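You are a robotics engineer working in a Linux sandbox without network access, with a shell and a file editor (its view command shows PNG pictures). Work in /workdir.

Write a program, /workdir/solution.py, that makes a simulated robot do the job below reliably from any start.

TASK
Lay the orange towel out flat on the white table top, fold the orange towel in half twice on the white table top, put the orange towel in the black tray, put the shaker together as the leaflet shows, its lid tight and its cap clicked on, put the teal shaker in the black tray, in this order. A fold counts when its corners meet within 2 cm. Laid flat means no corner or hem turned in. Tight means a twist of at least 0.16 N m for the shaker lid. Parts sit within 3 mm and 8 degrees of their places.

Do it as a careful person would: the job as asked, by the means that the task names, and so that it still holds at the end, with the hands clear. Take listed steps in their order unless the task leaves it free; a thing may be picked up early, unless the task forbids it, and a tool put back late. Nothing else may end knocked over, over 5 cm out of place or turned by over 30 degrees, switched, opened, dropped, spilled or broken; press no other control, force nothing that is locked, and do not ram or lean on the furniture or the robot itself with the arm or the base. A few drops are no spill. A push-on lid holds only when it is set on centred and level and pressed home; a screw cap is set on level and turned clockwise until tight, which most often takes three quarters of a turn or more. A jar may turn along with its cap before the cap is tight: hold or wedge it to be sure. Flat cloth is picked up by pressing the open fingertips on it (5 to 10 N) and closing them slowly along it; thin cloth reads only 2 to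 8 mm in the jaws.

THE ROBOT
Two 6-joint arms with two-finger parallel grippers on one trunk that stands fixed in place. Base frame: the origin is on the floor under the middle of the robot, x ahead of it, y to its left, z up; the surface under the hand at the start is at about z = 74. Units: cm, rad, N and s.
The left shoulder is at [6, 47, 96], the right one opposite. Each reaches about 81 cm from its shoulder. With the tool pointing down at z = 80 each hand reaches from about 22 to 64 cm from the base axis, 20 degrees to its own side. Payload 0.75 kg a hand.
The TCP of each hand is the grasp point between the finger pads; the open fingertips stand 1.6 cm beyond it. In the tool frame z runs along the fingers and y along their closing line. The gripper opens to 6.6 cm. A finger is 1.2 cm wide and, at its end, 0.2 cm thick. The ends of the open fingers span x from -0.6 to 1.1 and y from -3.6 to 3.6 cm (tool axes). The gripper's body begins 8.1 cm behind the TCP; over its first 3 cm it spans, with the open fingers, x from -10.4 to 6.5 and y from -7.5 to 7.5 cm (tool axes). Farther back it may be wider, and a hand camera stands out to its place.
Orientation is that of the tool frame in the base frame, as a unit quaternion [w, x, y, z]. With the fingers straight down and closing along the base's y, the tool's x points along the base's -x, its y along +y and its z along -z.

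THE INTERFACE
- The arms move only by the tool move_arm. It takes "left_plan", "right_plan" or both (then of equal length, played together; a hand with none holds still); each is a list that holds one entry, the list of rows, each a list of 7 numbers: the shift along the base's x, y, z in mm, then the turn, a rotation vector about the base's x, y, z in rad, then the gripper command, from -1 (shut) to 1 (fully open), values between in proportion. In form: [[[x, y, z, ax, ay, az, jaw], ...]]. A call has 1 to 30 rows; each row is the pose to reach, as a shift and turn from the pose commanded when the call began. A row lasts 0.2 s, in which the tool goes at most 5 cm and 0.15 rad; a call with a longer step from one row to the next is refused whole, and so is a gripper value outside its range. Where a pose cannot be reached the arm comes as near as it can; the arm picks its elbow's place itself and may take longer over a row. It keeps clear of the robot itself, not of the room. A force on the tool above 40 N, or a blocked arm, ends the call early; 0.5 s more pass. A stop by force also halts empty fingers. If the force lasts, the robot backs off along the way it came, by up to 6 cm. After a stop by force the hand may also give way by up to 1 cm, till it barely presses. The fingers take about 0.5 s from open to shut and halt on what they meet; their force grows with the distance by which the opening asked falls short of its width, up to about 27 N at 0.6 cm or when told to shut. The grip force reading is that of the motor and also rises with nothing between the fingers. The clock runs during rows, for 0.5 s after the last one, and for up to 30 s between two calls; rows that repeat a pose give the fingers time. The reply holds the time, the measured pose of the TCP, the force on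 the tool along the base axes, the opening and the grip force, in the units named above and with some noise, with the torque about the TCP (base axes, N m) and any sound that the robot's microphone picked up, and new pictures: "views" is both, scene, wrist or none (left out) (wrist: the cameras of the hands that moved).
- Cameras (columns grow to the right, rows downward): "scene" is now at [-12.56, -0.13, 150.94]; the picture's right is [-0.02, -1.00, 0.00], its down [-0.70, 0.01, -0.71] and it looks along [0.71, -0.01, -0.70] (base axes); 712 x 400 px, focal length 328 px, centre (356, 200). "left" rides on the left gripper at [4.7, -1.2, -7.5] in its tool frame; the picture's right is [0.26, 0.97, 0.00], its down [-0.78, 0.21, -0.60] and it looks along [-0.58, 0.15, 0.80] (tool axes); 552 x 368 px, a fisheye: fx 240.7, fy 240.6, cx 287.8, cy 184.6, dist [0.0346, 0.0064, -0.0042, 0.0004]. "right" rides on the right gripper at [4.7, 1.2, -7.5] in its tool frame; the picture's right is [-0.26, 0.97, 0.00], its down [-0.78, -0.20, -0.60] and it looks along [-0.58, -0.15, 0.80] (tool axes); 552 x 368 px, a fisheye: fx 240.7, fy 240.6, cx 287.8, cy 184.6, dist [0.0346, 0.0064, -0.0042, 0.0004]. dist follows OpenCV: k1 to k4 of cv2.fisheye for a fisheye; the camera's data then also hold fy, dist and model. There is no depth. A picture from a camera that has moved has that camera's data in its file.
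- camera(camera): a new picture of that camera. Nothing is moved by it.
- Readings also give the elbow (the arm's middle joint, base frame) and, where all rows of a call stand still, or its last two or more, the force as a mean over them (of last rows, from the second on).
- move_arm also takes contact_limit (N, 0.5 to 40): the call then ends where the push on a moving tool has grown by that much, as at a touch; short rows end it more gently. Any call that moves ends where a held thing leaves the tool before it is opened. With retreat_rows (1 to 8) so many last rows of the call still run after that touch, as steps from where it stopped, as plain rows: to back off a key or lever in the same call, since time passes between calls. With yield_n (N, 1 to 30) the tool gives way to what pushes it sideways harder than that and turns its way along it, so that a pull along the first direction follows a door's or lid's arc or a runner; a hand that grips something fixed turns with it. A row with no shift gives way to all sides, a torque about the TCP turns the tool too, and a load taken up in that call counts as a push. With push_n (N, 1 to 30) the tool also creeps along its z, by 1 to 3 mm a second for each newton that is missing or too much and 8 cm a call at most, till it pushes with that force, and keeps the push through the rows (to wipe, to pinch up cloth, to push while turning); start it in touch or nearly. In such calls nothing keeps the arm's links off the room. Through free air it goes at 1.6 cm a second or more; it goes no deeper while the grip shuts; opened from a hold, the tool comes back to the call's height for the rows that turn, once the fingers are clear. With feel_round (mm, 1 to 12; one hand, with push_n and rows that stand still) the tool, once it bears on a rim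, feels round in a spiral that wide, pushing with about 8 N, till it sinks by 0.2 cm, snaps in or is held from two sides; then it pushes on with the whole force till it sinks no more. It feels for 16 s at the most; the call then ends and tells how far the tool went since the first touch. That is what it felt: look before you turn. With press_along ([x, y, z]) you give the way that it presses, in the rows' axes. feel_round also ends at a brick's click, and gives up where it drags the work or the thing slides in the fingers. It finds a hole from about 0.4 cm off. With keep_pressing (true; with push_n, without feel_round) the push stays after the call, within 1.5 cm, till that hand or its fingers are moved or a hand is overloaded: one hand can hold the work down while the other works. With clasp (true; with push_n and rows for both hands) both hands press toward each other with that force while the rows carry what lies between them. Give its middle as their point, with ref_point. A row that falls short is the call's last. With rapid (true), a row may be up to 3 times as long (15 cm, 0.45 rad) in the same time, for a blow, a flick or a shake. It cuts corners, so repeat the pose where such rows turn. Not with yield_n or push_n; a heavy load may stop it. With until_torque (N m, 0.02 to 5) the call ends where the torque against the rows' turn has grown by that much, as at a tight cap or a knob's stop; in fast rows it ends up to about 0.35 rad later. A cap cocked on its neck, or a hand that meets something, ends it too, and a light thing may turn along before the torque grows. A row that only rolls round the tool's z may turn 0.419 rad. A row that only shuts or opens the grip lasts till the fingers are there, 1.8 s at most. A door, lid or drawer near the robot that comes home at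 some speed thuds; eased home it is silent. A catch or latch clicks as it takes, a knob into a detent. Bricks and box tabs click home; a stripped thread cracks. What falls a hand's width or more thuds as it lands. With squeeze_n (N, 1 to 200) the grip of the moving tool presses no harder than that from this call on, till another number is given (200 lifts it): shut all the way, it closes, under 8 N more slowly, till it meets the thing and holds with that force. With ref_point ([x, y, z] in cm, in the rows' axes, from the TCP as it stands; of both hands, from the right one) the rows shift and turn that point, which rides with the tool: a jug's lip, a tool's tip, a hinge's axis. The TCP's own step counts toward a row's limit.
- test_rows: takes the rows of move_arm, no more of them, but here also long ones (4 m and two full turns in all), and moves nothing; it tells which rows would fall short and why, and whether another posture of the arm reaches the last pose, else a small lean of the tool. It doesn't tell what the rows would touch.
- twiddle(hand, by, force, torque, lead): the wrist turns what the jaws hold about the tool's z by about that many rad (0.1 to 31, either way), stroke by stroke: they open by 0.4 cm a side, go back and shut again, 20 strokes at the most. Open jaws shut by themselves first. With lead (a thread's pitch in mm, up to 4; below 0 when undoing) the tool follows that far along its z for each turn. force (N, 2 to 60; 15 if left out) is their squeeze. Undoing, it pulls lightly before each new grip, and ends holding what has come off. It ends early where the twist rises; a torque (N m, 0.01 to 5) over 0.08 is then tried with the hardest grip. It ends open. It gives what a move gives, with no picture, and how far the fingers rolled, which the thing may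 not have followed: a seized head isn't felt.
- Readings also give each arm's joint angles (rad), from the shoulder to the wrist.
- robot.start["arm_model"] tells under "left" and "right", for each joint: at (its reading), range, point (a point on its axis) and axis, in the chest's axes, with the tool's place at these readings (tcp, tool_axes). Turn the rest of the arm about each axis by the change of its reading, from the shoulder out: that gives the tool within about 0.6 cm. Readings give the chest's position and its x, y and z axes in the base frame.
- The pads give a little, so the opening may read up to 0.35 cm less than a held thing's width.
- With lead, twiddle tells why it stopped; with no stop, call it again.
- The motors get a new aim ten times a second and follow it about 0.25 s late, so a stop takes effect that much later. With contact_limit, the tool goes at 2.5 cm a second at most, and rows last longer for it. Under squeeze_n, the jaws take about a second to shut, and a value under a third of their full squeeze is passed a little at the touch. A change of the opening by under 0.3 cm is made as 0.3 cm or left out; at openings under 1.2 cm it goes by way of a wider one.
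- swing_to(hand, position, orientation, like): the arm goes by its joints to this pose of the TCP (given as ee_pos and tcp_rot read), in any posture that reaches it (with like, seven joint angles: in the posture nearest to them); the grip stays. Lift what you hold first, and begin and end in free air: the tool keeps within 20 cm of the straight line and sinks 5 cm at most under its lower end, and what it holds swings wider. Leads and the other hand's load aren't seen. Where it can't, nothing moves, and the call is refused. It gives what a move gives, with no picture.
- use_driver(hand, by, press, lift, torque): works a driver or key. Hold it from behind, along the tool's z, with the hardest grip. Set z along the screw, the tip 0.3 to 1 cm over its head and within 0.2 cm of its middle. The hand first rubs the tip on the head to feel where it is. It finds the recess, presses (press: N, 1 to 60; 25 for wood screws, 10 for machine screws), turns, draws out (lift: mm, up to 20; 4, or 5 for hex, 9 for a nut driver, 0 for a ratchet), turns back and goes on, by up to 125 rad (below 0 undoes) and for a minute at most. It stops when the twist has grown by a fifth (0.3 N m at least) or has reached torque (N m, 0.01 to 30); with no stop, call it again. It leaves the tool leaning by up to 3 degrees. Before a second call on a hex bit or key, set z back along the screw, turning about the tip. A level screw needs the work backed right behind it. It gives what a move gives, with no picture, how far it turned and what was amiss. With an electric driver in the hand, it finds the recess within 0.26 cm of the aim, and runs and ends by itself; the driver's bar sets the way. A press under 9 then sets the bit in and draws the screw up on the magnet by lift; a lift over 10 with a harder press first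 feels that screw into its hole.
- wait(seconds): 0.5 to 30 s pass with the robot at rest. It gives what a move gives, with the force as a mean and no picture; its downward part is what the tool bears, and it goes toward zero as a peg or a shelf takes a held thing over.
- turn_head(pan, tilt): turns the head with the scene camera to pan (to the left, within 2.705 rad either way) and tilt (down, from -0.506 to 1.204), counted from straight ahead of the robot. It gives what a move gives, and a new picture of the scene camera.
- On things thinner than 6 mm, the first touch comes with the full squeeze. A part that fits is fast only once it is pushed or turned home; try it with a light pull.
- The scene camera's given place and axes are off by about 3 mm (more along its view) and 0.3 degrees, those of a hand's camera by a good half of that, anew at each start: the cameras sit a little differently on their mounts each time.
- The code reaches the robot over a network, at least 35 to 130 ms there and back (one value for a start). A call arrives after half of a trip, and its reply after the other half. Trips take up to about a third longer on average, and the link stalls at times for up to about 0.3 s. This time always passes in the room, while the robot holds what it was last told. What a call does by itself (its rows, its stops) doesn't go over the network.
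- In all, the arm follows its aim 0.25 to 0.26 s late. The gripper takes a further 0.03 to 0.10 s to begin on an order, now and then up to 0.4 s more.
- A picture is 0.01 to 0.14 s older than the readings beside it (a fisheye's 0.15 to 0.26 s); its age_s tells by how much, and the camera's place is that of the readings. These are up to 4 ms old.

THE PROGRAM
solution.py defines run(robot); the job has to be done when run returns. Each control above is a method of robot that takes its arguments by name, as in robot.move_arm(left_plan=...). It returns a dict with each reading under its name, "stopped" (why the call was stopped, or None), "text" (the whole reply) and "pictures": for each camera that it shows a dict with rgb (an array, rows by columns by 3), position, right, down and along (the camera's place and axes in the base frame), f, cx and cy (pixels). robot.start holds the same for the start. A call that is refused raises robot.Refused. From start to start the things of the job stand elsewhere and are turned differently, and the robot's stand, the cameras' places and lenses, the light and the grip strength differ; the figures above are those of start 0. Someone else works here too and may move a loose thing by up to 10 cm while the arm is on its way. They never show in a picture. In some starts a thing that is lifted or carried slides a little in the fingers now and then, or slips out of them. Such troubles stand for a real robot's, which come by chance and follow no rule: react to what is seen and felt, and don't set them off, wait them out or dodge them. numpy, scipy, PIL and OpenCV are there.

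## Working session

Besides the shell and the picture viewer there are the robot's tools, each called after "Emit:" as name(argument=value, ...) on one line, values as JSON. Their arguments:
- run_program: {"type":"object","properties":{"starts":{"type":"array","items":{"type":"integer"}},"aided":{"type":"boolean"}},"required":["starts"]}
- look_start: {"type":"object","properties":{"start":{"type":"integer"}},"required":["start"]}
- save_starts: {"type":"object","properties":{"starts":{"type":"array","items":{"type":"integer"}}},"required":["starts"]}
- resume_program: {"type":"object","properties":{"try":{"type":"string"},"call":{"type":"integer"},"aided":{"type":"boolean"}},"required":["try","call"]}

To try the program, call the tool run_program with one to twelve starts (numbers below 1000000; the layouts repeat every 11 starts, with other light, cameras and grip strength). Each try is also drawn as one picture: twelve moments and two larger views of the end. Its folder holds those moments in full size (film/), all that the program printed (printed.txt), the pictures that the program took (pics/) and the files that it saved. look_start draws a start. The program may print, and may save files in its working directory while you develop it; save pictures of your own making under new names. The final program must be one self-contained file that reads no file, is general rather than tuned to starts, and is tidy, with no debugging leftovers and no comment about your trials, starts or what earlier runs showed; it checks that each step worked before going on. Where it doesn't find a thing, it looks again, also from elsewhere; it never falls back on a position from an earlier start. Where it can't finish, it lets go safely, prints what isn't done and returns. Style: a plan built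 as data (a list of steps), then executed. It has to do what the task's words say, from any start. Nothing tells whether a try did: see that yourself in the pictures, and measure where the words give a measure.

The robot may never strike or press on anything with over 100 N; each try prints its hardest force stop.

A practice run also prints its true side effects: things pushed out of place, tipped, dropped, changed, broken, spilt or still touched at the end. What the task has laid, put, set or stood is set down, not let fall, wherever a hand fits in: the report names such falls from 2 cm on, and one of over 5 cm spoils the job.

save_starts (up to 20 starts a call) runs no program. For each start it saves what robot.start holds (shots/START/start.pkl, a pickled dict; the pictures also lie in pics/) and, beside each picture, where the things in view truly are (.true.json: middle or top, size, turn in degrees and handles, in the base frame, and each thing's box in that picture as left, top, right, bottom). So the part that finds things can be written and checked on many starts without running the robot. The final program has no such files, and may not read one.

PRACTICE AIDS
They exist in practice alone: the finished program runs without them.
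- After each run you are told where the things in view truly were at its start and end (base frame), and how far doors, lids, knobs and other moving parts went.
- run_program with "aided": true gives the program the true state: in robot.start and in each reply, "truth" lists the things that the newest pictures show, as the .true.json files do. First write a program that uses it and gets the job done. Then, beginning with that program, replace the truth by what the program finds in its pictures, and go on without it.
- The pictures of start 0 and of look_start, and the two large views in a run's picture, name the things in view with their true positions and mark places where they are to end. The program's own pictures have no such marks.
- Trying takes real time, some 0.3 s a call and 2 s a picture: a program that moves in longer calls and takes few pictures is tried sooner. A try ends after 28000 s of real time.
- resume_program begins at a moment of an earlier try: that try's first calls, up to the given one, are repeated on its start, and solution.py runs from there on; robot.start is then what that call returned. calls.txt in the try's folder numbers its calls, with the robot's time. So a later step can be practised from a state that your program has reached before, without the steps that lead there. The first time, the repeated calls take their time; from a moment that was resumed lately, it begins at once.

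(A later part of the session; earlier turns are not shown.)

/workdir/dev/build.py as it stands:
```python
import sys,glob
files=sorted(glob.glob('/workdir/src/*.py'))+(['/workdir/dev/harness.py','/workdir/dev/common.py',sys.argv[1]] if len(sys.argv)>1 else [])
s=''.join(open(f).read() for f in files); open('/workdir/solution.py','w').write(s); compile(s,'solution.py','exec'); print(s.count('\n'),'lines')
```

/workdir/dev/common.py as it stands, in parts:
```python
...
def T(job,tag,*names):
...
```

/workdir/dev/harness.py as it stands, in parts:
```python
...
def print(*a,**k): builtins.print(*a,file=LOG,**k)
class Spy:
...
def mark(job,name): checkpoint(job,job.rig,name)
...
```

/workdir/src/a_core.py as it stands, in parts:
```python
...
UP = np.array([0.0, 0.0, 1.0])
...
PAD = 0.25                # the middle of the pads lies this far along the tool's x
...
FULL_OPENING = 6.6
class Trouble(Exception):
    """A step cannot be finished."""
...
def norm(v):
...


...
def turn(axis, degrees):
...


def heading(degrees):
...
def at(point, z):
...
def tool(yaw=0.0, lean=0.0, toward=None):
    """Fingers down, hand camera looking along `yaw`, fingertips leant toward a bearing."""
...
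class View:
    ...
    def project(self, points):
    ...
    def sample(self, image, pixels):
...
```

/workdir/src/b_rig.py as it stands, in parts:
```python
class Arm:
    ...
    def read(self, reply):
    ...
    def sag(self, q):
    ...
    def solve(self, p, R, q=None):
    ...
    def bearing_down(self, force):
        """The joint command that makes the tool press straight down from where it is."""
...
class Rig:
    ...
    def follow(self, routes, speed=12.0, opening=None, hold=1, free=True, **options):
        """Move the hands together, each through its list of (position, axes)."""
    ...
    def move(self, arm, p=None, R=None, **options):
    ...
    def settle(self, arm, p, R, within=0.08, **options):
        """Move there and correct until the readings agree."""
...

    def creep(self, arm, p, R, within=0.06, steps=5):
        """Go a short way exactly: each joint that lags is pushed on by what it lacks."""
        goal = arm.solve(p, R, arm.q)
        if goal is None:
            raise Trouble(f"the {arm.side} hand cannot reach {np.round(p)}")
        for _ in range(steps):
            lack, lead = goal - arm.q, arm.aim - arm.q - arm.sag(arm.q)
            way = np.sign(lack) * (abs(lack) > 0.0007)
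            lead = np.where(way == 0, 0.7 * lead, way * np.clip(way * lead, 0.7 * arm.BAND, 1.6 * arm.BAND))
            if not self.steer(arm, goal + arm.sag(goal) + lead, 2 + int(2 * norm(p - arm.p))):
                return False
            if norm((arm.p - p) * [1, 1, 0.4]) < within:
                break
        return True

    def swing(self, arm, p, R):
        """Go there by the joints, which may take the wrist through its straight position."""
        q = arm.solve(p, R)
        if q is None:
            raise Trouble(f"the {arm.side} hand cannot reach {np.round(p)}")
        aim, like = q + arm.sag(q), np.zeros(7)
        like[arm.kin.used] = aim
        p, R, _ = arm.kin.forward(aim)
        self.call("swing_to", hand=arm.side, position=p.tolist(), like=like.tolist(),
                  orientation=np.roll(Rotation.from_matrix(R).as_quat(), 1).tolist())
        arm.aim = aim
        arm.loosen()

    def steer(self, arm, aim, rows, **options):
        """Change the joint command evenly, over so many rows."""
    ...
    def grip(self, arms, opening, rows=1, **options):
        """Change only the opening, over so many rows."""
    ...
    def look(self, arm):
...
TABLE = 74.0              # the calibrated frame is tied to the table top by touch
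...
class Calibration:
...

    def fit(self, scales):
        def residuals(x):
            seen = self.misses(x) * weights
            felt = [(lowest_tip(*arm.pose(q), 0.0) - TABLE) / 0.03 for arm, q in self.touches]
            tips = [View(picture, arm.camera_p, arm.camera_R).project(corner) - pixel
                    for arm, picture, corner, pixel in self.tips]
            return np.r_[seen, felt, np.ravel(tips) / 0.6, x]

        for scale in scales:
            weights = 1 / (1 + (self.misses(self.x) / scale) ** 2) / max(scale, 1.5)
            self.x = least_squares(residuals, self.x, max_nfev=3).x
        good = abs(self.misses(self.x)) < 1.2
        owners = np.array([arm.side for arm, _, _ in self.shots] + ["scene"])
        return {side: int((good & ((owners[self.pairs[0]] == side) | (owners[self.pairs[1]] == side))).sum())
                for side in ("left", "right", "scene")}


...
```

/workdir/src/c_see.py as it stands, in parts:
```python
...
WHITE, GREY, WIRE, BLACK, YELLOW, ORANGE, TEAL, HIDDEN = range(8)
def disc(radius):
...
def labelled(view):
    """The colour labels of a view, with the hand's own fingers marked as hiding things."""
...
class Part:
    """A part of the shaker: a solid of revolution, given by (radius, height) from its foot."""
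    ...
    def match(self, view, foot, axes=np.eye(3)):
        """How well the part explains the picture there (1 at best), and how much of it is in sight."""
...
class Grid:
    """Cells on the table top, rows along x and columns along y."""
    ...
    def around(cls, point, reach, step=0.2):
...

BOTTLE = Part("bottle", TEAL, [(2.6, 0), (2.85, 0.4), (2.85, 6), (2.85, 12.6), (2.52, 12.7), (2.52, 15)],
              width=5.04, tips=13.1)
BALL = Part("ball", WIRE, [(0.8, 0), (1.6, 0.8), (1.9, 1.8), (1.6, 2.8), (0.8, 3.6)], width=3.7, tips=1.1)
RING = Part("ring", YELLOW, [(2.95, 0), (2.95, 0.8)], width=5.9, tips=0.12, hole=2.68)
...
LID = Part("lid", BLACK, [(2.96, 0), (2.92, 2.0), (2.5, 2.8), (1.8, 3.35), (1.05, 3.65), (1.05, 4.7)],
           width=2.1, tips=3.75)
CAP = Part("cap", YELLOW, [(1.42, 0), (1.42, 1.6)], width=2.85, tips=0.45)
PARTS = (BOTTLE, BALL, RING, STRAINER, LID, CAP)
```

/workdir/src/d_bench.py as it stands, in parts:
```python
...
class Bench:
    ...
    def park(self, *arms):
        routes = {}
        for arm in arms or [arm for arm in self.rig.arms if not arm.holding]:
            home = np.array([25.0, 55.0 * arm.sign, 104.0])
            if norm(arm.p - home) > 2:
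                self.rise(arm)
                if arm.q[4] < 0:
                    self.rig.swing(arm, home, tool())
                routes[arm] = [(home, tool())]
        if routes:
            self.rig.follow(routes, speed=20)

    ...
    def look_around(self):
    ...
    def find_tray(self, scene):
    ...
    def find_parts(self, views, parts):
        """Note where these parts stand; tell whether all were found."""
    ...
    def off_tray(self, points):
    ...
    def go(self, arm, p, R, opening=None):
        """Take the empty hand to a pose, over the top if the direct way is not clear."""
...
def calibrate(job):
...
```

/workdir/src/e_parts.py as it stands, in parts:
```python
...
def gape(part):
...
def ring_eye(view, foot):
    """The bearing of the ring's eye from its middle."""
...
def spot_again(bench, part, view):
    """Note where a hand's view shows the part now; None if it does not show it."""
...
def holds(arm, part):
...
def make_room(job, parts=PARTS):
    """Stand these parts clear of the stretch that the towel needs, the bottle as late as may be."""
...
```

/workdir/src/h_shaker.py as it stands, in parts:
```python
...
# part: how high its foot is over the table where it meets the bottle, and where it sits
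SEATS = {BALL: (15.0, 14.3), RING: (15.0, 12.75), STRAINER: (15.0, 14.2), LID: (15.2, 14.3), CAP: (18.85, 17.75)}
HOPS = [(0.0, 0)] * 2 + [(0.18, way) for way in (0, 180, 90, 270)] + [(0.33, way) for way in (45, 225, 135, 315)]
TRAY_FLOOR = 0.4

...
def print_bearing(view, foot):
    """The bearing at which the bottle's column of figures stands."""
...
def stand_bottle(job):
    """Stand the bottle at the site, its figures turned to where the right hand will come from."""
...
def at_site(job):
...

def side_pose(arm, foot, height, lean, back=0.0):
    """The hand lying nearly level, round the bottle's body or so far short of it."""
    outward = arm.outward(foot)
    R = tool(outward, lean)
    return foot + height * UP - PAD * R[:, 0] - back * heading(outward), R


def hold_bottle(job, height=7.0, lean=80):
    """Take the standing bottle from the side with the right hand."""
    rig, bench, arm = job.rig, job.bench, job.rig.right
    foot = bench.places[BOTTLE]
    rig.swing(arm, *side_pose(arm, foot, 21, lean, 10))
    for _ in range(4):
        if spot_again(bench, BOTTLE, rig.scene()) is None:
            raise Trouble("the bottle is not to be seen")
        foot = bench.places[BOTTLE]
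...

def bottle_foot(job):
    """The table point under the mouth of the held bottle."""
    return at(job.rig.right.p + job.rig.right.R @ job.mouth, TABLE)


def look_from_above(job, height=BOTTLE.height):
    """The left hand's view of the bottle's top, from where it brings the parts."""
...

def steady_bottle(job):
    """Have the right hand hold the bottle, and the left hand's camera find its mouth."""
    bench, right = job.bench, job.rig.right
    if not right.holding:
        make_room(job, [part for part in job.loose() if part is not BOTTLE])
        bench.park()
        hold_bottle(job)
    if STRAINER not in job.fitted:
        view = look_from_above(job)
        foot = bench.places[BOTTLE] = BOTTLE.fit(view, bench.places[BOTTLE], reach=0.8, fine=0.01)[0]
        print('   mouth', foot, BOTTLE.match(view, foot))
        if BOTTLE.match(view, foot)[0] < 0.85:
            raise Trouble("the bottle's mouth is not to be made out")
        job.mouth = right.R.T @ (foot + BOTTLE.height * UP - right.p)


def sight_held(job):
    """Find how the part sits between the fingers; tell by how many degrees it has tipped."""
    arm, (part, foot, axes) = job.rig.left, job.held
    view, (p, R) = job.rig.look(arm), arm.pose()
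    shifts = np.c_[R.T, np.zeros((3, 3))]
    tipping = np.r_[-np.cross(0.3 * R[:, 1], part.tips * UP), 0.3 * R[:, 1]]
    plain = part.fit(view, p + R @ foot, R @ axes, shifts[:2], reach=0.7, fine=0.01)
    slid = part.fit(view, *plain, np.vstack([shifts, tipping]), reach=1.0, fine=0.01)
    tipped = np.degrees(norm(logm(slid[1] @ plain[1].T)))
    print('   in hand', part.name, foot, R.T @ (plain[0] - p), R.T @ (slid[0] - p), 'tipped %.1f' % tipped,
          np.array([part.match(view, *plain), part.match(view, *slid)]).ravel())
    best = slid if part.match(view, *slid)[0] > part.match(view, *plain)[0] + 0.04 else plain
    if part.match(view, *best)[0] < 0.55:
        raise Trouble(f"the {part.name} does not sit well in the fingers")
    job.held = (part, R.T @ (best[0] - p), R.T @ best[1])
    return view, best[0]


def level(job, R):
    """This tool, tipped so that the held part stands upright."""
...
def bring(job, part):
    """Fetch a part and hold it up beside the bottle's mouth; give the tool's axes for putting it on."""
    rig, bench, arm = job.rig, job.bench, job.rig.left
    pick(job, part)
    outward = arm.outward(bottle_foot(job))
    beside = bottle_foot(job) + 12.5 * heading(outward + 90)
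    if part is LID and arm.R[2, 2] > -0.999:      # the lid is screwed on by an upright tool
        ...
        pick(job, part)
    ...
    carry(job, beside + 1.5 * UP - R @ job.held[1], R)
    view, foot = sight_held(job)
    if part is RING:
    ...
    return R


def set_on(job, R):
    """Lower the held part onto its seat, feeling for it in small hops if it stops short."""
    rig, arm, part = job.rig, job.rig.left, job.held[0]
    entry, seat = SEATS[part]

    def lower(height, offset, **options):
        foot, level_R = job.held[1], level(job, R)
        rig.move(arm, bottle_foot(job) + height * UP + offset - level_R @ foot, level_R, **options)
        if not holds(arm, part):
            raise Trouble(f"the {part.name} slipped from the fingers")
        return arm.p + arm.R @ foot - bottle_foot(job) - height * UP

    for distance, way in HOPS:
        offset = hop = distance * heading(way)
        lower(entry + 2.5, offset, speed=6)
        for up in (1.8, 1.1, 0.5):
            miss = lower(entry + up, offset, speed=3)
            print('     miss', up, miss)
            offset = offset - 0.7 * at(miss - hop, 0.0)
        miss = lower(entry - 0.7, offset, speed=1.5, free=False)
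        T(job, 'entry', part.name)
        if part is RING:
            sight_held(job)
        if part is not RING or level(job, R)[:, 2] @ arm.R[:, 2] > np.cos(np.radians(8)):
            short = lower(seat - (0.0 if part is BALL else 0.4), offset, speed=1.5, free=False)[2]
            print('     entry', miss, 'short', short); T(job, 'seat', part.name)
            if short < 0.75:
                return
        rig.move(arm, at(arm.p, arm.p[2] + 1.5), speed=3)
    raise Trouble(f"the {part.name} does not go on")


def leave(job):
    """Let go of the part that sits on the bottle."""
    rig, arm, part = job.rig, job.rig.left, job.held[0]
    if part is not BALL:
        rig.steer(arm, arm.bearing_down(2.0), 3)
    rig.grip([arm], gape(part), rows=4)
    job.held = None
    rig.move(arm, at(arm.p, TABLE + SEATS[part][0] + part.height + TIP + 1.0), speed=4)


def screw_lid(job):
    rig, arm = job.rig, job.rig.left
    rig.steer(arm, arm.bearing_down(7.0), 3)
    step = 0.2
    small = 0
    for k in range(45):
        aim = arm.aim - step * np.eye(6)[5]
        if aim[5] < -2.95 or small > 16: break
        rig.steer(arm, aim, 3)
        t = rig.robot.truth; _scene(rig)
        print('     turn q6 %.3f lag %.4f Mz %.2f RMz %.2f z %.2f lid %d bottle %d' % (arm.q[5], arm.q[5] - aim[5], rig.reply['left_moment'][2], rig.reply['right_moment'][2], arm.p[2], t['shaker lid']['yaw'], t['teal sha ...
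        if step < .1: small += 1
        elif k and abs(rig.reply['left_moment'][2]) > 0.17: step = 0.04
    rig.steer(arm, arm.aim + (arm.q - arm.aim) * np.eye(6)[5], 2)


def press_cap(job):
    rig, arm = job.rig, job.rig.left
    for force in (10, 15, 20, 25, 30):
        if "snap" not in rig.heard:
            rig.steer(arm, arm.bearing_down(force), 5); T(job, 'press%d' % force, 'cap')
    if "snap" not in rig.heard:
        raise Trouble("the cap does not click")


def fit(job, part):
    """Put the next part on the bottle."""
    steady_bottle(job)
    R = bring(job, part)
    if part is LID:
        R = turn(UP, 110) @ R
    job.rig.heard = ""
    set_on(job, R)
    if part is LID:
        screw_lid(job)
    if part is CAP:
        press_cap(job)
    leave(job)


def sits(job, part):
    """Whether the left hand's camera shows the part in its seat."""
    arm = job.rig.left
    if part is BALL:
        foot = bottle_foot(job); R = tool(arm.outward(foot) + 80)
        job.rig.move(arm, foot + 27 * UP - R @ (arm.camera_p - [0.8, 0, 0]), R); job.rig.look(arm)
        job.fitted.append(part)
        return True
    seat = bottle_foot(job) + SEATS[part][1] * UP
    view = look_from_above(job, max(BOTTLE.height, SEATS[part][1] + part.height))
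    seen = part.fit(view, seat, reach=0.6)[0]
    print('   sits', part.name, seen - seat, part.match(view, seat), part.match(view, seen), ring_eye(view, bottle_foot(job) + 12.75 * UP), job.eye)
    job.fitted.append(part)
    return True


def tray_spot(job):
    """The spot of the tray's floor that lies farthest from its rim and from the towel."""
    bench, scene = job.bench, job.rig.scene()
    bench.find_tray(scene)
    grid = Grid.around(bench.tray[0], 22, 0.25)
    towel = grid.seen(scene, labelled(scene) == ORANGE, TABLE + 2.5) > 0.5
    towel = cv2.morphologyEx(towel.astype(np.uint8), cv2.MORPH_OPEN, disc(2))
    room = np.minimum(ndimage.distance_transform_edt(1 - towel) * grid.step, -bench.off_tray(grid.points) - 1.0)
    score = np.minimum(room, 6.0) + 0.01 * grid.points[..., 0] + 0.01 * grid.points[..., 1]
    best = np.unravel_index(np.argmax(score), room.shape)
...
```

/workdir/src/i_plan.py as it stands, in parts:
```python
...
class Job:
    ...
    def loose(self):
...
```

View /workdir/tmp/m.png

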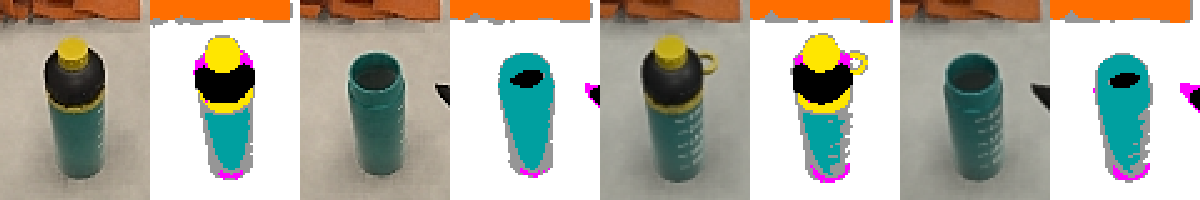

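```bash
cd /workdir && python3 - <<'E'
p='src/b_rig.py'; s=open(p).read()
a=s.index('    def creep('); b=s.index('    def swing(')
s=s[:a]+'''    def creep(self, arm, p, R):
        """A short, exact step: each joint keeps the lead that it needed on the step before."""
        goal = arm.solve(p, R, arm.q)
        if goal is None:
            raise Trouble(f"the {arm.side} hand cannot reach {np.round(p)}")
        lack, lead = goal - arm.q, arm.aim - arm.q - arm.sag(arm.q)
        way = np.sign(lack) * (abs(lack) > 0.0007)
        lead = np.where(way == 0, 0.7 * lead, way * np.clip(way * lead, 0.7 * arm.BAND, 1.4 * arm.BAND))
        return self.steer(arm, goal + arm.sag(goal) + lead, 2 + int(2 * norm(p - arm.p)))

'''+s[b:]
open(p,'w').write(s)

p='src/c_see.py'; s=open(p).read()
s=s.replace('(2.52, 12.7), (2.52, 15)]','(2.56, 12.7), (2.56, 15)]')
open(p,'w').write(s)

p='src/d_bench.py'; s=open(p).read()
s=s.replace('''                    self.rig.swing(arm, home, tool())
''','''                    self.rig.swing(arm, arm.p, tool(arm.outward(arm.p), 35))
''')
open(p,'w').write(s)

p='src/h_shaker.py'; s=open(p).read()
s=s.replace('LID: (15.2, 14.3), CAP: (18.85, 17.75)}','LID: (15.1, 14.3), CAP: (18.5, 17.4)}')
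s=s.replace('''HOPS = [(0.0, 0)] * 2 + [(0.18, way) for way in (0, 180, 90, 270)] + [(0.33, way) for way in (45, 225, 135, 315)]''',
'''HOPS = [(0.0, 0)] * 2 + [(0.15, way) for way in (0, 180, 90, 270)] + [(0.3, way) for way in (45, 225, 135, 315)]''')
a=s.index('def hold_bottle('); b=s.index('def bottle_foot(')
s=s[:a]+'''def hold_bottle(job):
    """Take the standing bottle from the side with the right hand, and press it onto the table."""
    rig, bench, arm = job.rig, job.bench, job.rig.right
    for _ in range(4):
        find_bottle(job)
        foot = bench.places[BOTTLE]
        if arm.q[4] > 0:
            bench.go(arm, side_pose(arm, foot, 23, 11)[0], tool(arm.outward(foot), 35), opening=FULL_OPENING)
            rig.swing(arm, *side_pose(arm, foot, 23, 11))
        for back in (8, 8, 4):
            rig.settle(arm, *side_pose(arm, foot, WAIST, back), within=0.15)
            view = rig.look(arm)
            before, foot = foot, spot_again(bench, BOTTLE, view)
            print('   right sees', foot, foot is not None and BOTTLE.match(view, foot))
            if foot is None or back == 4 and norm(foot - before) > 1.0:
                break
            if back == 8:
                job.eye = print_bearing(view, foot) + 78.5
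        else:
            rig.settle(arm, *side_pose(arm, foot, WAIST), within=0.15, speed=4)
            if clasp_bottle(job):
                rig.steer(arm, arm.bearing_down(6.0), 4)
                return
        release_bottle(job)
        bench.park(arm)
    raise Trouble("the right hand does not get hold of the bottle")


def find_bottle(job):
    bench = job.bench
    if BOTTLE not in bench.places or LID not in job.fitted and spot_again(bench, BOTTLE, job.rig.scene()) is None:
        if not bench.find_parts(bench.look_around(), [BOTTLE]):
            raise Trouble("the bottle is not to be found")


def clasp_bottle(job):
    job.rig.grip([job.rig.right], 0.0, rows=5, squeeze_n=200)
    return has_bottle(job)


def has_bottle(job):
    return job.rig.right.holding and abs(job.rig.right.opening - 2 * BOTTLE.radius) < 0.4


def open_round_bottle(job):
    rig, arm = job.rig, job.rig.right
    rig.steer(arm, arm.bearing_down(0.0), 3)
    rig.grip([arm], FULL_OPENING, rows=6)


def release_bottle(job):
    arm = job.rig.right
    open_round_bottle(job)
    job.rig.move(arm, arm.p - 7 * heading(arm.outward(arm.p)), speed=5)


'''+s[b:]
s=s.replace('''def side_pose(arm, foot, height, lean, back=0.0):
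    """The hand lying nearly level, round the bottle's body or so far short of it."""
    outward = arm.outward(foot)
    R = tool(outward, lean)''','''def side_pose(arm, foot, height, back=0.0):
    """The hand lying nearly level, round the bottle's body or so far short of it."""
    outward = arm.outward(foot)
    R = tool(outward, 80 - 1.7 * np.clip(height - WAIST, 0, 3))''')
s=s.replace('TRAY_FLOOR = 0.4','''WAIST, CHEST = 7.0, 10.0  # how high the bottle is held while it is built, and while it is carried
TRAY_FLOOR = 0.4''')
a=s.index('def steady_bottle('); b=s.index('def sight_held(')
s=s[:a]+'''def look_inside(job):
    """How bright the bottle's floor is, seen straight down its mouth, against the table."""
    arm, foot = job.rig.left, bottle_foot(job)
    R = tool(arm.outward(foot) + 80)
    job.bench.go(arm, foot + 27.5 * UP - R @ (arm.camera_p - [0.8, 0, 0]), R)
    view = job.rig.look(arm)
    green = view.rgb[..., 1].astype(np.float32)
    floor = foot + 2 * UP + np.linspace(0.3, 1.8, 8)[:, None, None] * Part.CIRCLE
    return float(view.sample(green, view.project(floor)).mean() / np.median(green[labelled(view) == WHITE]))


def steady_bottle(job):
    """Have the right hand hold the bottle, and the left hand's camera find its top."""
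    bench, right = job.bench, job.rig.right
    if not has_bottle(job):
        make_room(job, [part for part in job.loose() if part is not BOTTLE])
        bench.park()
        hold_bottle(job)
    top, foot = (LID, LID_DOWN) if LID in job.fitted else (BOTTLE, 0.0)
    view = look_from_above(job, foot + top.height)
    seen = top.fit(view, bench.places[BOTTLE] + foot * UP, reach=0.8, fine=0.01)[0]
    print('   top', top.name, seen, top.match(view, seen))
    if top.match(view, seen)[0] < 0.65:
        raise Trouble("the bottle's top is not to be made out")
    bench.places[BOTTLE] = at(seen, TABLE)
    job.mouth = right.R.T @ (at(seen, TABLE + BOTTLE.height) - right.p)


'''+s[b:]
s=s.replace('WAIST, CHEST = 7.0','LID_DOWN = 13.9           # the foot of the lid when it is screwed on\nWAIST, CHEST = 7.0')
a=s.index('def set_on('); b=s.index('def leave(')
s=s[:a]+'''def set_on(job, R):
    """Lower the held part onto its seat, trying again a hair to each side if it stops short."""
    rig, arm, part = job.rig, job.rig.left, job.held[0]
    entry, seat = SEATS[part]

    def pose(height):
        axes = level(job, R)
        return bottle_foot(job) + height * UP + hop - axes @ job.held[1], axes

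    def lower(heights, lag):
        for height in heights:
            rig.creep(arm, *pose(height))
            if not holds(arm, part):
                raise Trouble(f"the {part.name} slipped from the fingers")
            print('     miss %.2f' % height, arm.p - pose(height)[0])
            if arm.p[2] > pose(height)[0][2] + lag:
                return False
        return True

    for distance, way in HOPS:
        hop = distance * heading(way)
        for _ in range(3):
            rig.move(arm, *pose(entry + 2.6), speed=6)
            lower(entry + np.array([2.0, 1.5, 1.0, 0.55]), 1.0)
            if norm((arm.p - pose(entry)[0])[:2]) < 0.1:
                break
        entered = lower(entry + np.array([0.15, -0.25, -0.6]), 0.4)
        T(job, 'entry', part.name)
        if entered and part is RING:
            entered = sight_held(job, adopt=False)[2] < 7.0
        if entered:
            lower(np.linspace(entry - 0.6, seat - (0.0 if part is BALL else 0.35), 2 + int(2 * (entry - seat)))[1:], 0.55)
            T(job, 'seat', part.name); print('     short', arm.p[2] - pose(seat)[0][2])
            if arm.p[2] < pose(seat)[0][2] + 0.4:
                return
        rig.move(arm, at(arm.p, pose(entry + 2.6)[0][2]), speed=3)
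        sight_held(job)
    raise Trouble(f"the {part.name} does not go on")


'''+s[b:]
s=s.replace('''def sight_held(job):
    """Find how the part sits between the fingers; tell by how many degrees it has tipped."""''','''def sight_held(job, adopt=True):
    """Find how the part sits between the fingers: the view, its foot, and by how much it has tipped."""''')
s=s.replace('''    if part.match(view, *best)[0] < 0.55:
        raise Trouble(f"the {part.name} does not sit well in the fingers")
    job.held = (part, R.T @ (best[0] - p), R.T @ best[1])
    return view, best[0]''','''    if adopt:
        if part.match(view, *best)[0] < (0.4 if part is BALL else 0.55):
            raise Trouble(f"the {part.name} does not sit well in the fingers")
        job.held = (part, R.T @ (best[0] - p), R.T @ best[1])
    return view, best[0], tipped''')
s=s.replace("view, foot = sight_held(job)","view, foot, _ = sight_held(job)")
a=s.index('def screw_lid('); b=s.index('def press_cap(')
s=s[:a]+'''def screw_lid(job):
    rig, arm = job.rig, job.rig.left
    e6 = np.eye(6)[5]
    def log(tag):
        t = rig.robot.truth; _scene(rig)
        print('     %s q6 %.3f lag %.4f Mz %.2f RMz %.2f z %.2f o %.2f lid %d bottle %d ring %d' % (tag, arm.q[5], arm.q[5] - arm.aim[5], rig.reply['left_moment'][2], rig.reply['right_moment'][2], arm.p[2], arm.opening, t['shaker lid']['yaw'], t['teal shaker']['yaw'], t['carry ring']['yaw']), t['shaker lid']['foot_top_z'], t['shaker lid']['tilt'])
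    for stroke in range(4):
        rig.steer(arm, arm.bearing_down(7.0), 3)
        log('begin')
        while arm.q[5] > -2.3:
            ok = rig.steer(arm, arm.aim - 0.6 * e6, 12, until_torque=0.15)
            log('turn')
            if not ok:
                for k in range(14):
                    rig.steer(arm, arm.aim - 0.03 * e6, 2); log('  more')
                    if arm.q[5] < -2.95: break
                rig.steer(arm, arm.bearing_down(3.0), 3); log('relaxed')
                return
        rig.steer(arm, arm.bearing_down(0.0), 3)
        rig.grip([arm], gape(LID), rows=3)
        rig.steer(arm, arm.aim + (2.3 - arm.aim[5]) * e6, 40)
        rig.grip([arm], 0.0, rows=4)


'''+s[b:]
a=s.index('def fit('); 
s=s[:a]+'''def fit(job, part):
    """Put the next part on the bottle."""
    steady_bottle(job)
    if part is BALL: print('   empty', look_inside(job))
    R = bring(job, part)
    if part is LID:
        R = turn(UP, 110) @ R
    job.rig.heard = ""
    set_on(job, R)
    if part is LID:
        screw_lid(job)
    if part is CAP:
        press_cap(job)
    leave(job)


def sits(job, part):
    """Whether the left hand's camera shows the part in its seat."""
    if part is BALL:
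        print('   full', look_inside(job))
        job.fitted.append(part)
        return True
    seat = bottle_foot(job) + (LID_DOWN if part is LID else SEATS[part][1]) * UP
    view = look_from_above(job, max(BOTTLE.height, SEATS[part][1] + part.height))
    seen = part.fit(view, seat, reach=0.6)[0]
    print('   sits', part.name, seen - seat, np.r_[part.match(view, seat), part.match(view, seen)], ring_eye(view, bottle_foot(job) + 12.75 * UP), job.eye)
    job.fitted.append(part)
    return True


def tray_spot(job):
    """The spot of the tray's floor that lies farthest from its rim and from the towel."""
    bench, scene = job.bench, job.rig.scene()
    bench.find_tray(scene)
    grid = Grid.around(bench.tray[0], 22, 0.25)
    towel = grid.seen(scene, labelled(scene) == ORANGE, TABLE + 2.5) > 0.5
    towel = cv2.morphologyEx(towel.astype(np.uint8), cv2.MORPH_OPEN, disc(2))
    room = np.minimum(ndimage.distance_transform_edt(1 - towel) * grid.step, -bench.off_tray(grid.points) - 1.0)
    score = np.minimum(room, 6.0) + 0.01 * grid.points[..., 0] + 0.01 * grid.points[..., 1]
    best = np.unravel_index(np.argmax(score), room.shape)
    print('   tray', bench.tray, 'spot', grid.points[best], room[best])
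    return grid.points[best] + TRAY_FLOOR * UP


def stow_shaker(job):
    """Carry the shaker by its body to the free end of the tray."""
    rig, bench, arm = job.rig, job.bench, job.rig.right
    bench.park()
    if not has_bottle(job):
        hold_bottle(job)
    start = arm.p + PAD * arm.R[:, 0]
    open_round_bottle(job)
    rig.settle(arm, *side_pose(arm, at(start, TABLE), CHEST), speed=3, within=0.15)
    if not clasp_bottle(job):
        raise Trouble("the right hand lost the shaker")
    T(job, 'regrip')
    grasp, spot = arm.p[2] - TABLE, tray_spot(job)
    way = np.linspace(start, spot, 13)
    lifts = np.where(bench.off_tray(way) > 11, 1.5, 6.0)
    route = [side_pose(arm, at(point, TABLE + lift), grasp) for point, lift in zip(way, lifts)]
    if not rig.follow({arm: route}, speed=8) or not has_bottle(job):
        raise Trouble("the shaker slipped from the fingers")
    T(job, 'over'); rig.look(arm)
    rig.move(arm, *side_pose(arm, spot + 1.0 * UP, grasp), speed=4)
    rig.move(arm, *side_pose(arm, spot - 0.5 * UP, grasp), speed=2, free=False)
    T(job, 'down')
    bench.places[BOTTLE] = spot
    release_bottle(job)
    view = rig.look(arm); seen = BOTTLE.fit(view, spot)[0]
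    print('   stands', seen - spot, BOTTLE.match(view, seen))
    bench.park()
'''
open(p,'w').write(s)
E
cat > dev/x8.py <<'E'
def main(robot):
    job=Job(Spy(robot)); calibrate(job); make_room(job); job.bench.park(); mark(job,'room')
    stand_bottle(job); T(job,'stood'); print(at_site(job)); mark(job,'stood'); tray_spot(job)
    for part in PARTS[1:]:
        fit(job,part); sits(job,part); T(job,'SITS',part.name); mark(job,part.name)
    if job.bench.tray[0][0]>53:
        job.bench.park(); release_bottle(job); job.bench.park(); print('REHOLD')
    stow_shaker(job); T(job,'end','cap','lid','ring','strainer','ball')
E
python3 dev/build.py dev/x8.py
```

```text
2205 lines
```

Emit:
run_program(starts=[0,2,3,5], aided=true)

```text
start 0: the program ran to its end; ended at 503 s after 325 calls; force stops 0; side effects: sk cup is still touched; picture: runs/041_start0/film.png
truly, at the start (base frame, cm): orange towel middle [62.5, 12.7, 76.5], its own corners [[65.9, 21.6, 74.3], [59.9, 7.1, 74.3], [56.5, -2.1, 74.3], [67.2, 23.5, 74.3]], 24% lying open; white table top top [59.5, -9.0, 74.0], turned -90.0 degrees; black tray top [52.1, -42.5, 74.4], turned -99.0 degrees; teal shaker middle [49.6, 15.8, 81.5], turned -106.0 degrees; whisk ball middle [41.0, 9.6, 75.8], turned -88.0 degrees; yellow strainer middle [34.0, 34.8, 75.1], turned -79.0 degrees; carry ring middle [44.3, 30.1, 74.4], turned 16.0 degrees; shaker lid middle [54.9, 27.5, 76.3], turned 87.0 degrees; spout cap middle [35.7, 11.7, 74.8], turned 89.0 degrees; blue tap lever middle [42.7, 44.7, 74.8], turned -90.0 degrees; white tap lever middle [51.7, 44.7, 74.8], turned -90.0 degrees; orange seal cup middle [41.5, 51.8, 74.6], turned -90.0 degrees; coil spring middle [46.5, 51.7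, 74.7], turned -90.0 degrees; screw bonnet middle [52.5, 50.8, 74.8], turned 90.0 degrees
truly, at the end (base frame, cm): orange towel middle [62.5, 12.7, 76.5], its own corners [[65.9, 21.6, 74.3], [59.9, 7.1, 74.3], [56.5, -2.1, 74.3], [67.2, 23.5, 74.3]], 24% lying open; white table top top [59.5, -9.0, 74.0], turned -90.0 degrees; black tray top [52.1, -42.5, 74.4], turned -99.0 degrees; teal shaker middle [36.0, 5.7, 81.5], turned -53.0 degrees; whisk ball middle [36.1, 5.6, 76.2], turned -96.0 degrees; yellow strainer middle [36.0, 5.6, 89.3], turned -110.0 degrees; carry ring middle [36.7, 4.7, 87.2], turned -52.0 degrees; shaker lid middle [54.9, 27.5, 76.3], turned 87.0 degrees; spout cap middle [27.2, 36.9, 74.8], turned 98.0 degrees; blue tap lever middle [42.7, 44.7, 74.8], turned -90.0 degrees; shaker leaflet middle [77.0, 3.1, 87.3], turned -108.0 degrees; white tap lever middle [51.7, 44.7, 74.8], turned -90.0 degrees
<run_path>.Trouble: the bottle's top is not to be made out

start 2: the program ran to its end; ended at 502 s after 317 calls; force stops 0; side effects: sk cup is still touched; picture: runs/041_start2/film.png
truly, at the start (base frame, cm): orange towel middle [62.3, 12.7, 76.6], its own corners [[65.9, 21.6, 74.3], [59.9, 7.1, 74.3], [56.5, -2.1, 74.3], [67.8, 22.6, 75.3]], 23% lying open; white table top top [59.5, -9.0, 74.0], turned -90.0 degrees; black tray top [56.2, -45.7, 74.4], turned -88.0 degrees; teal shaker middle [47.0, 10.4, 81.5], turned -54.0 degrees; whisk ball middle [38.8, 8.2, 75.8], turned -98.0 degrees; yellow strainer middle [35.0, 29.1, 75.1], turned -82.0 degrees; carry ring middle [47.4, 30.8, 74.4], turned 14.0 degrees; shaker lid middle [60.6, 28.3, 76.3], turned 106.0 degrees; spout cap middle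 [44.4, 18.6, 74.8], turned 104.0 degrees; blue tap lever middle [42.7, 44.7, 74.8], turned -90.0 degrees
truly, at the end (base frame, cm): orange towel middle [62.3, 12.7, 76.6], its own corners [[65.9, 21.6, 74.3], [59.9, 7.1, 74.3], [56.5, -2.1, 74.3], [67.8, 22.6, 75.3]], 23% lying open; white table top top [59.5, -9.0, 74.0], turned -90.0 degrees; black tray top [56.2, -45.7, 74.4], turned -88.0 degrees; teal shaker middle [35.3, 4.5, 81.5], turned -8.0 degrees; whisk ball middle [35.5, 4.5, 76.2], turned -109.0 degrees; yellow strainer middle [35.4, 4.4, 89.3], turned -104.0 degrees; carry ring middle [36.5, 4.3, 87.2], turned -5.0 degrees; shaker lid middle [60.6, 28.3, 76.3], turned 106.0 degrees; spout cap middle [26.7, 26.0, 74.8], turned -174.0 degrees; blue tap lever middle [42.7, 44.7, 74.8], turned -90.0 degrees; shaker leaflet middle [77.1, 13.0, 87.3], turned -91.0 degrees; white tap lever middle [51.7, 44.7, 74.8], turned -90.0 degrees
<run_path>.Trouble: the bottle's top is not to be made out

start 3: the program ran to its end; ended at 600 s after 413 calls; force stops 0; side effects: sk cup is still touched; picture: runs/041_start3/film.png
truly, at the start (base frame, cm): orange towel middle [62.2, 12.5, 76.7], its own corners [[65.8, 21.8, 74.3], [59.8, 7.1, 74.3], [56.1, -2.1, 74.3], [67.3, 22.3, 74.4]], 22% lying open; white table top top [59.5, -9.0, 74.0], turned -90.0 degrees; black tray top [50.7, -39.1, 74.4], turned -77.0 degrees; teal shaker middle [51.6, 17.8, 81.5], turned -91.0 degrees; whisk ball middle [35.8, 14.2, 75.8], turned -89.0 degrees; yellow strainer middle [30.7, 30.5, 75.1], turned -76.0 degrees; carry ring middle [43.5, 31.6, 74.4], turned 0.0 degrees; shaker lid middle [60.8, 25.7, 76.3], turned 56.0 degrees; spout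 cap middle [48.4, 24.9, 74.8], turned 82.0 degrees; orange seal cup middle [41.5, 57.3, 74.6], turned -90.0 degrees; orange seal cup middle [41.5, 51.8, 74.6], turned -90.0 degrees; screw bonnet middle [52.5, 57.8, 74.8], turned 90.0 degrees; coil spring middle [46.5, 51.7, 74.7], turned -90.0 degrees; tap body middle [51.8, 90.8, 77.2], turned -90.0 degrees; valve stem middle [43.0, 96.7, 78.1], turned -90.0 degrees; screw bonnet middle [52.5, 50.8, 74.8], turned 90.0 degrees
truly, at the end (base frame, cm): orange towel middle [62.2, 12.5, 76.7], its own corners [[65.8, 21.7, 74.3], [59.8, 7.1, 74.3], [56.1, -2.1, 74.3], [67.3, 22.2, 74.3]], 22% lying open; white table top top [59.5, -9.0, 74.0], turned -90.0 degrees; black tray top [50.7, -39.1, 74.4], turned -77.0 degrees; teal shaker middle [35.8, 8.8, 81.5], turned -50.0 degrees; whisk ball middle [35.9, 8.7, 76.2], turned 175.0 degrees; yellow strainer middle [35.7, 8.7, 89.3], turned -78.0 degrees; carry ring middle [36.5, 7.9, 87.2], turned -49.0 degrees; shaker lid middle [53.5, 35.1, 76.3], turned 63.0 degrees; spout cap middle [27.1, 36.4, 74.8], turned 97.0 degrees; blue tap lever middle [42.7, 44.7, 74.8], turned -90.0 degrees; white tap lever middle [51.7, 44.7, 74.8], turned -90.0 degrees; shaker leaflet middle [77.1, 0.6, 87.3], turned -91.0 degrees; orange seal cup middle [41.5, 51.8, 74.6], turned -90.0 degrees
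<run_path>.Trouble: the bottle's top is not to be made out

start 5: the program ran to its end; ended at 356 s after 199 calls; force stops 1, the hardest at 40 N; side effects: sk cup is still touched; picture: runs/041_start5/film.png
truly, at the start (base frame, cm): orange towel middle [62.4, 12.7, 76.5], its own corners [[65.9, 21.6, 74.3], [59.9, 7.1, 74.3], [56.5, -2.1, 74.3], [67.2, 23.3, 74.3]], 24% lying open; white table top top [59.5, -9.0, 74.0], turned -90.0 degrees; black tray top [53.4, -43.9, 74.4], turned -83.0 degrees; teal shaker middle [46.9, 9.5, 81.5], turned -69.0 degrees; whisk ball middle [31.6, 16.2, 75.8], turned -83.0 degrees; yellow strainer middle [30.2, 26.7, 75.1], turned -68.0 degrees; carry ring middle [50.7, 18.9, 74.4], turned -14.0 degrees; shaker lid middle [55.1, 28.3, 76.3], turned 77.0 degrees; spout cap middle [41.3, 24.6, 74.8], turned 93.0 degrees; black tray middle [53.4, -43.9, 75.4], turned -83.0 degrees
truly, at the end (base frame, cm): orange towel middle [62.4, 12.7, 76.5], its own corners [[65.9, 21.6, 74.3], [59.9, 7.1, 74.3], [56.5, -2.1, 74.3], [67.2, 23.3, 74.3]], 24% lying open; white table top top [59.5, -9.0, 74.0], turned -90.0 degrees; teal shaker middle [36.2, 4.9, 81.5], turned -52.0 degrees; whisk ball middle [31.6, 16.2, 75.8], turned -83.0 degrees; yellow strainer middle [30.2, 26.7, 75.1], turned -68.0 degrees; carry ring middle [46.6, 32.8, 74.4], turned -1.0 degrees; shaker lid middle [55.1, 28.3, 76.3], turned 77.0 degrees; spout cap middle [41.3, 24.6, 74.8], turned 93.0 degrees; shaker leaflet middle [75.8, 4.4, 87.3], turned -105.0 degrees; blue tap lever middle [42.7, 44.7, 74.8], turned -90.0 degrees; white tap lever middle [51.7, 44.7, 74.8], turned -90.0 degrees
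<run_path>.Trouble: the ball is out of reach
```

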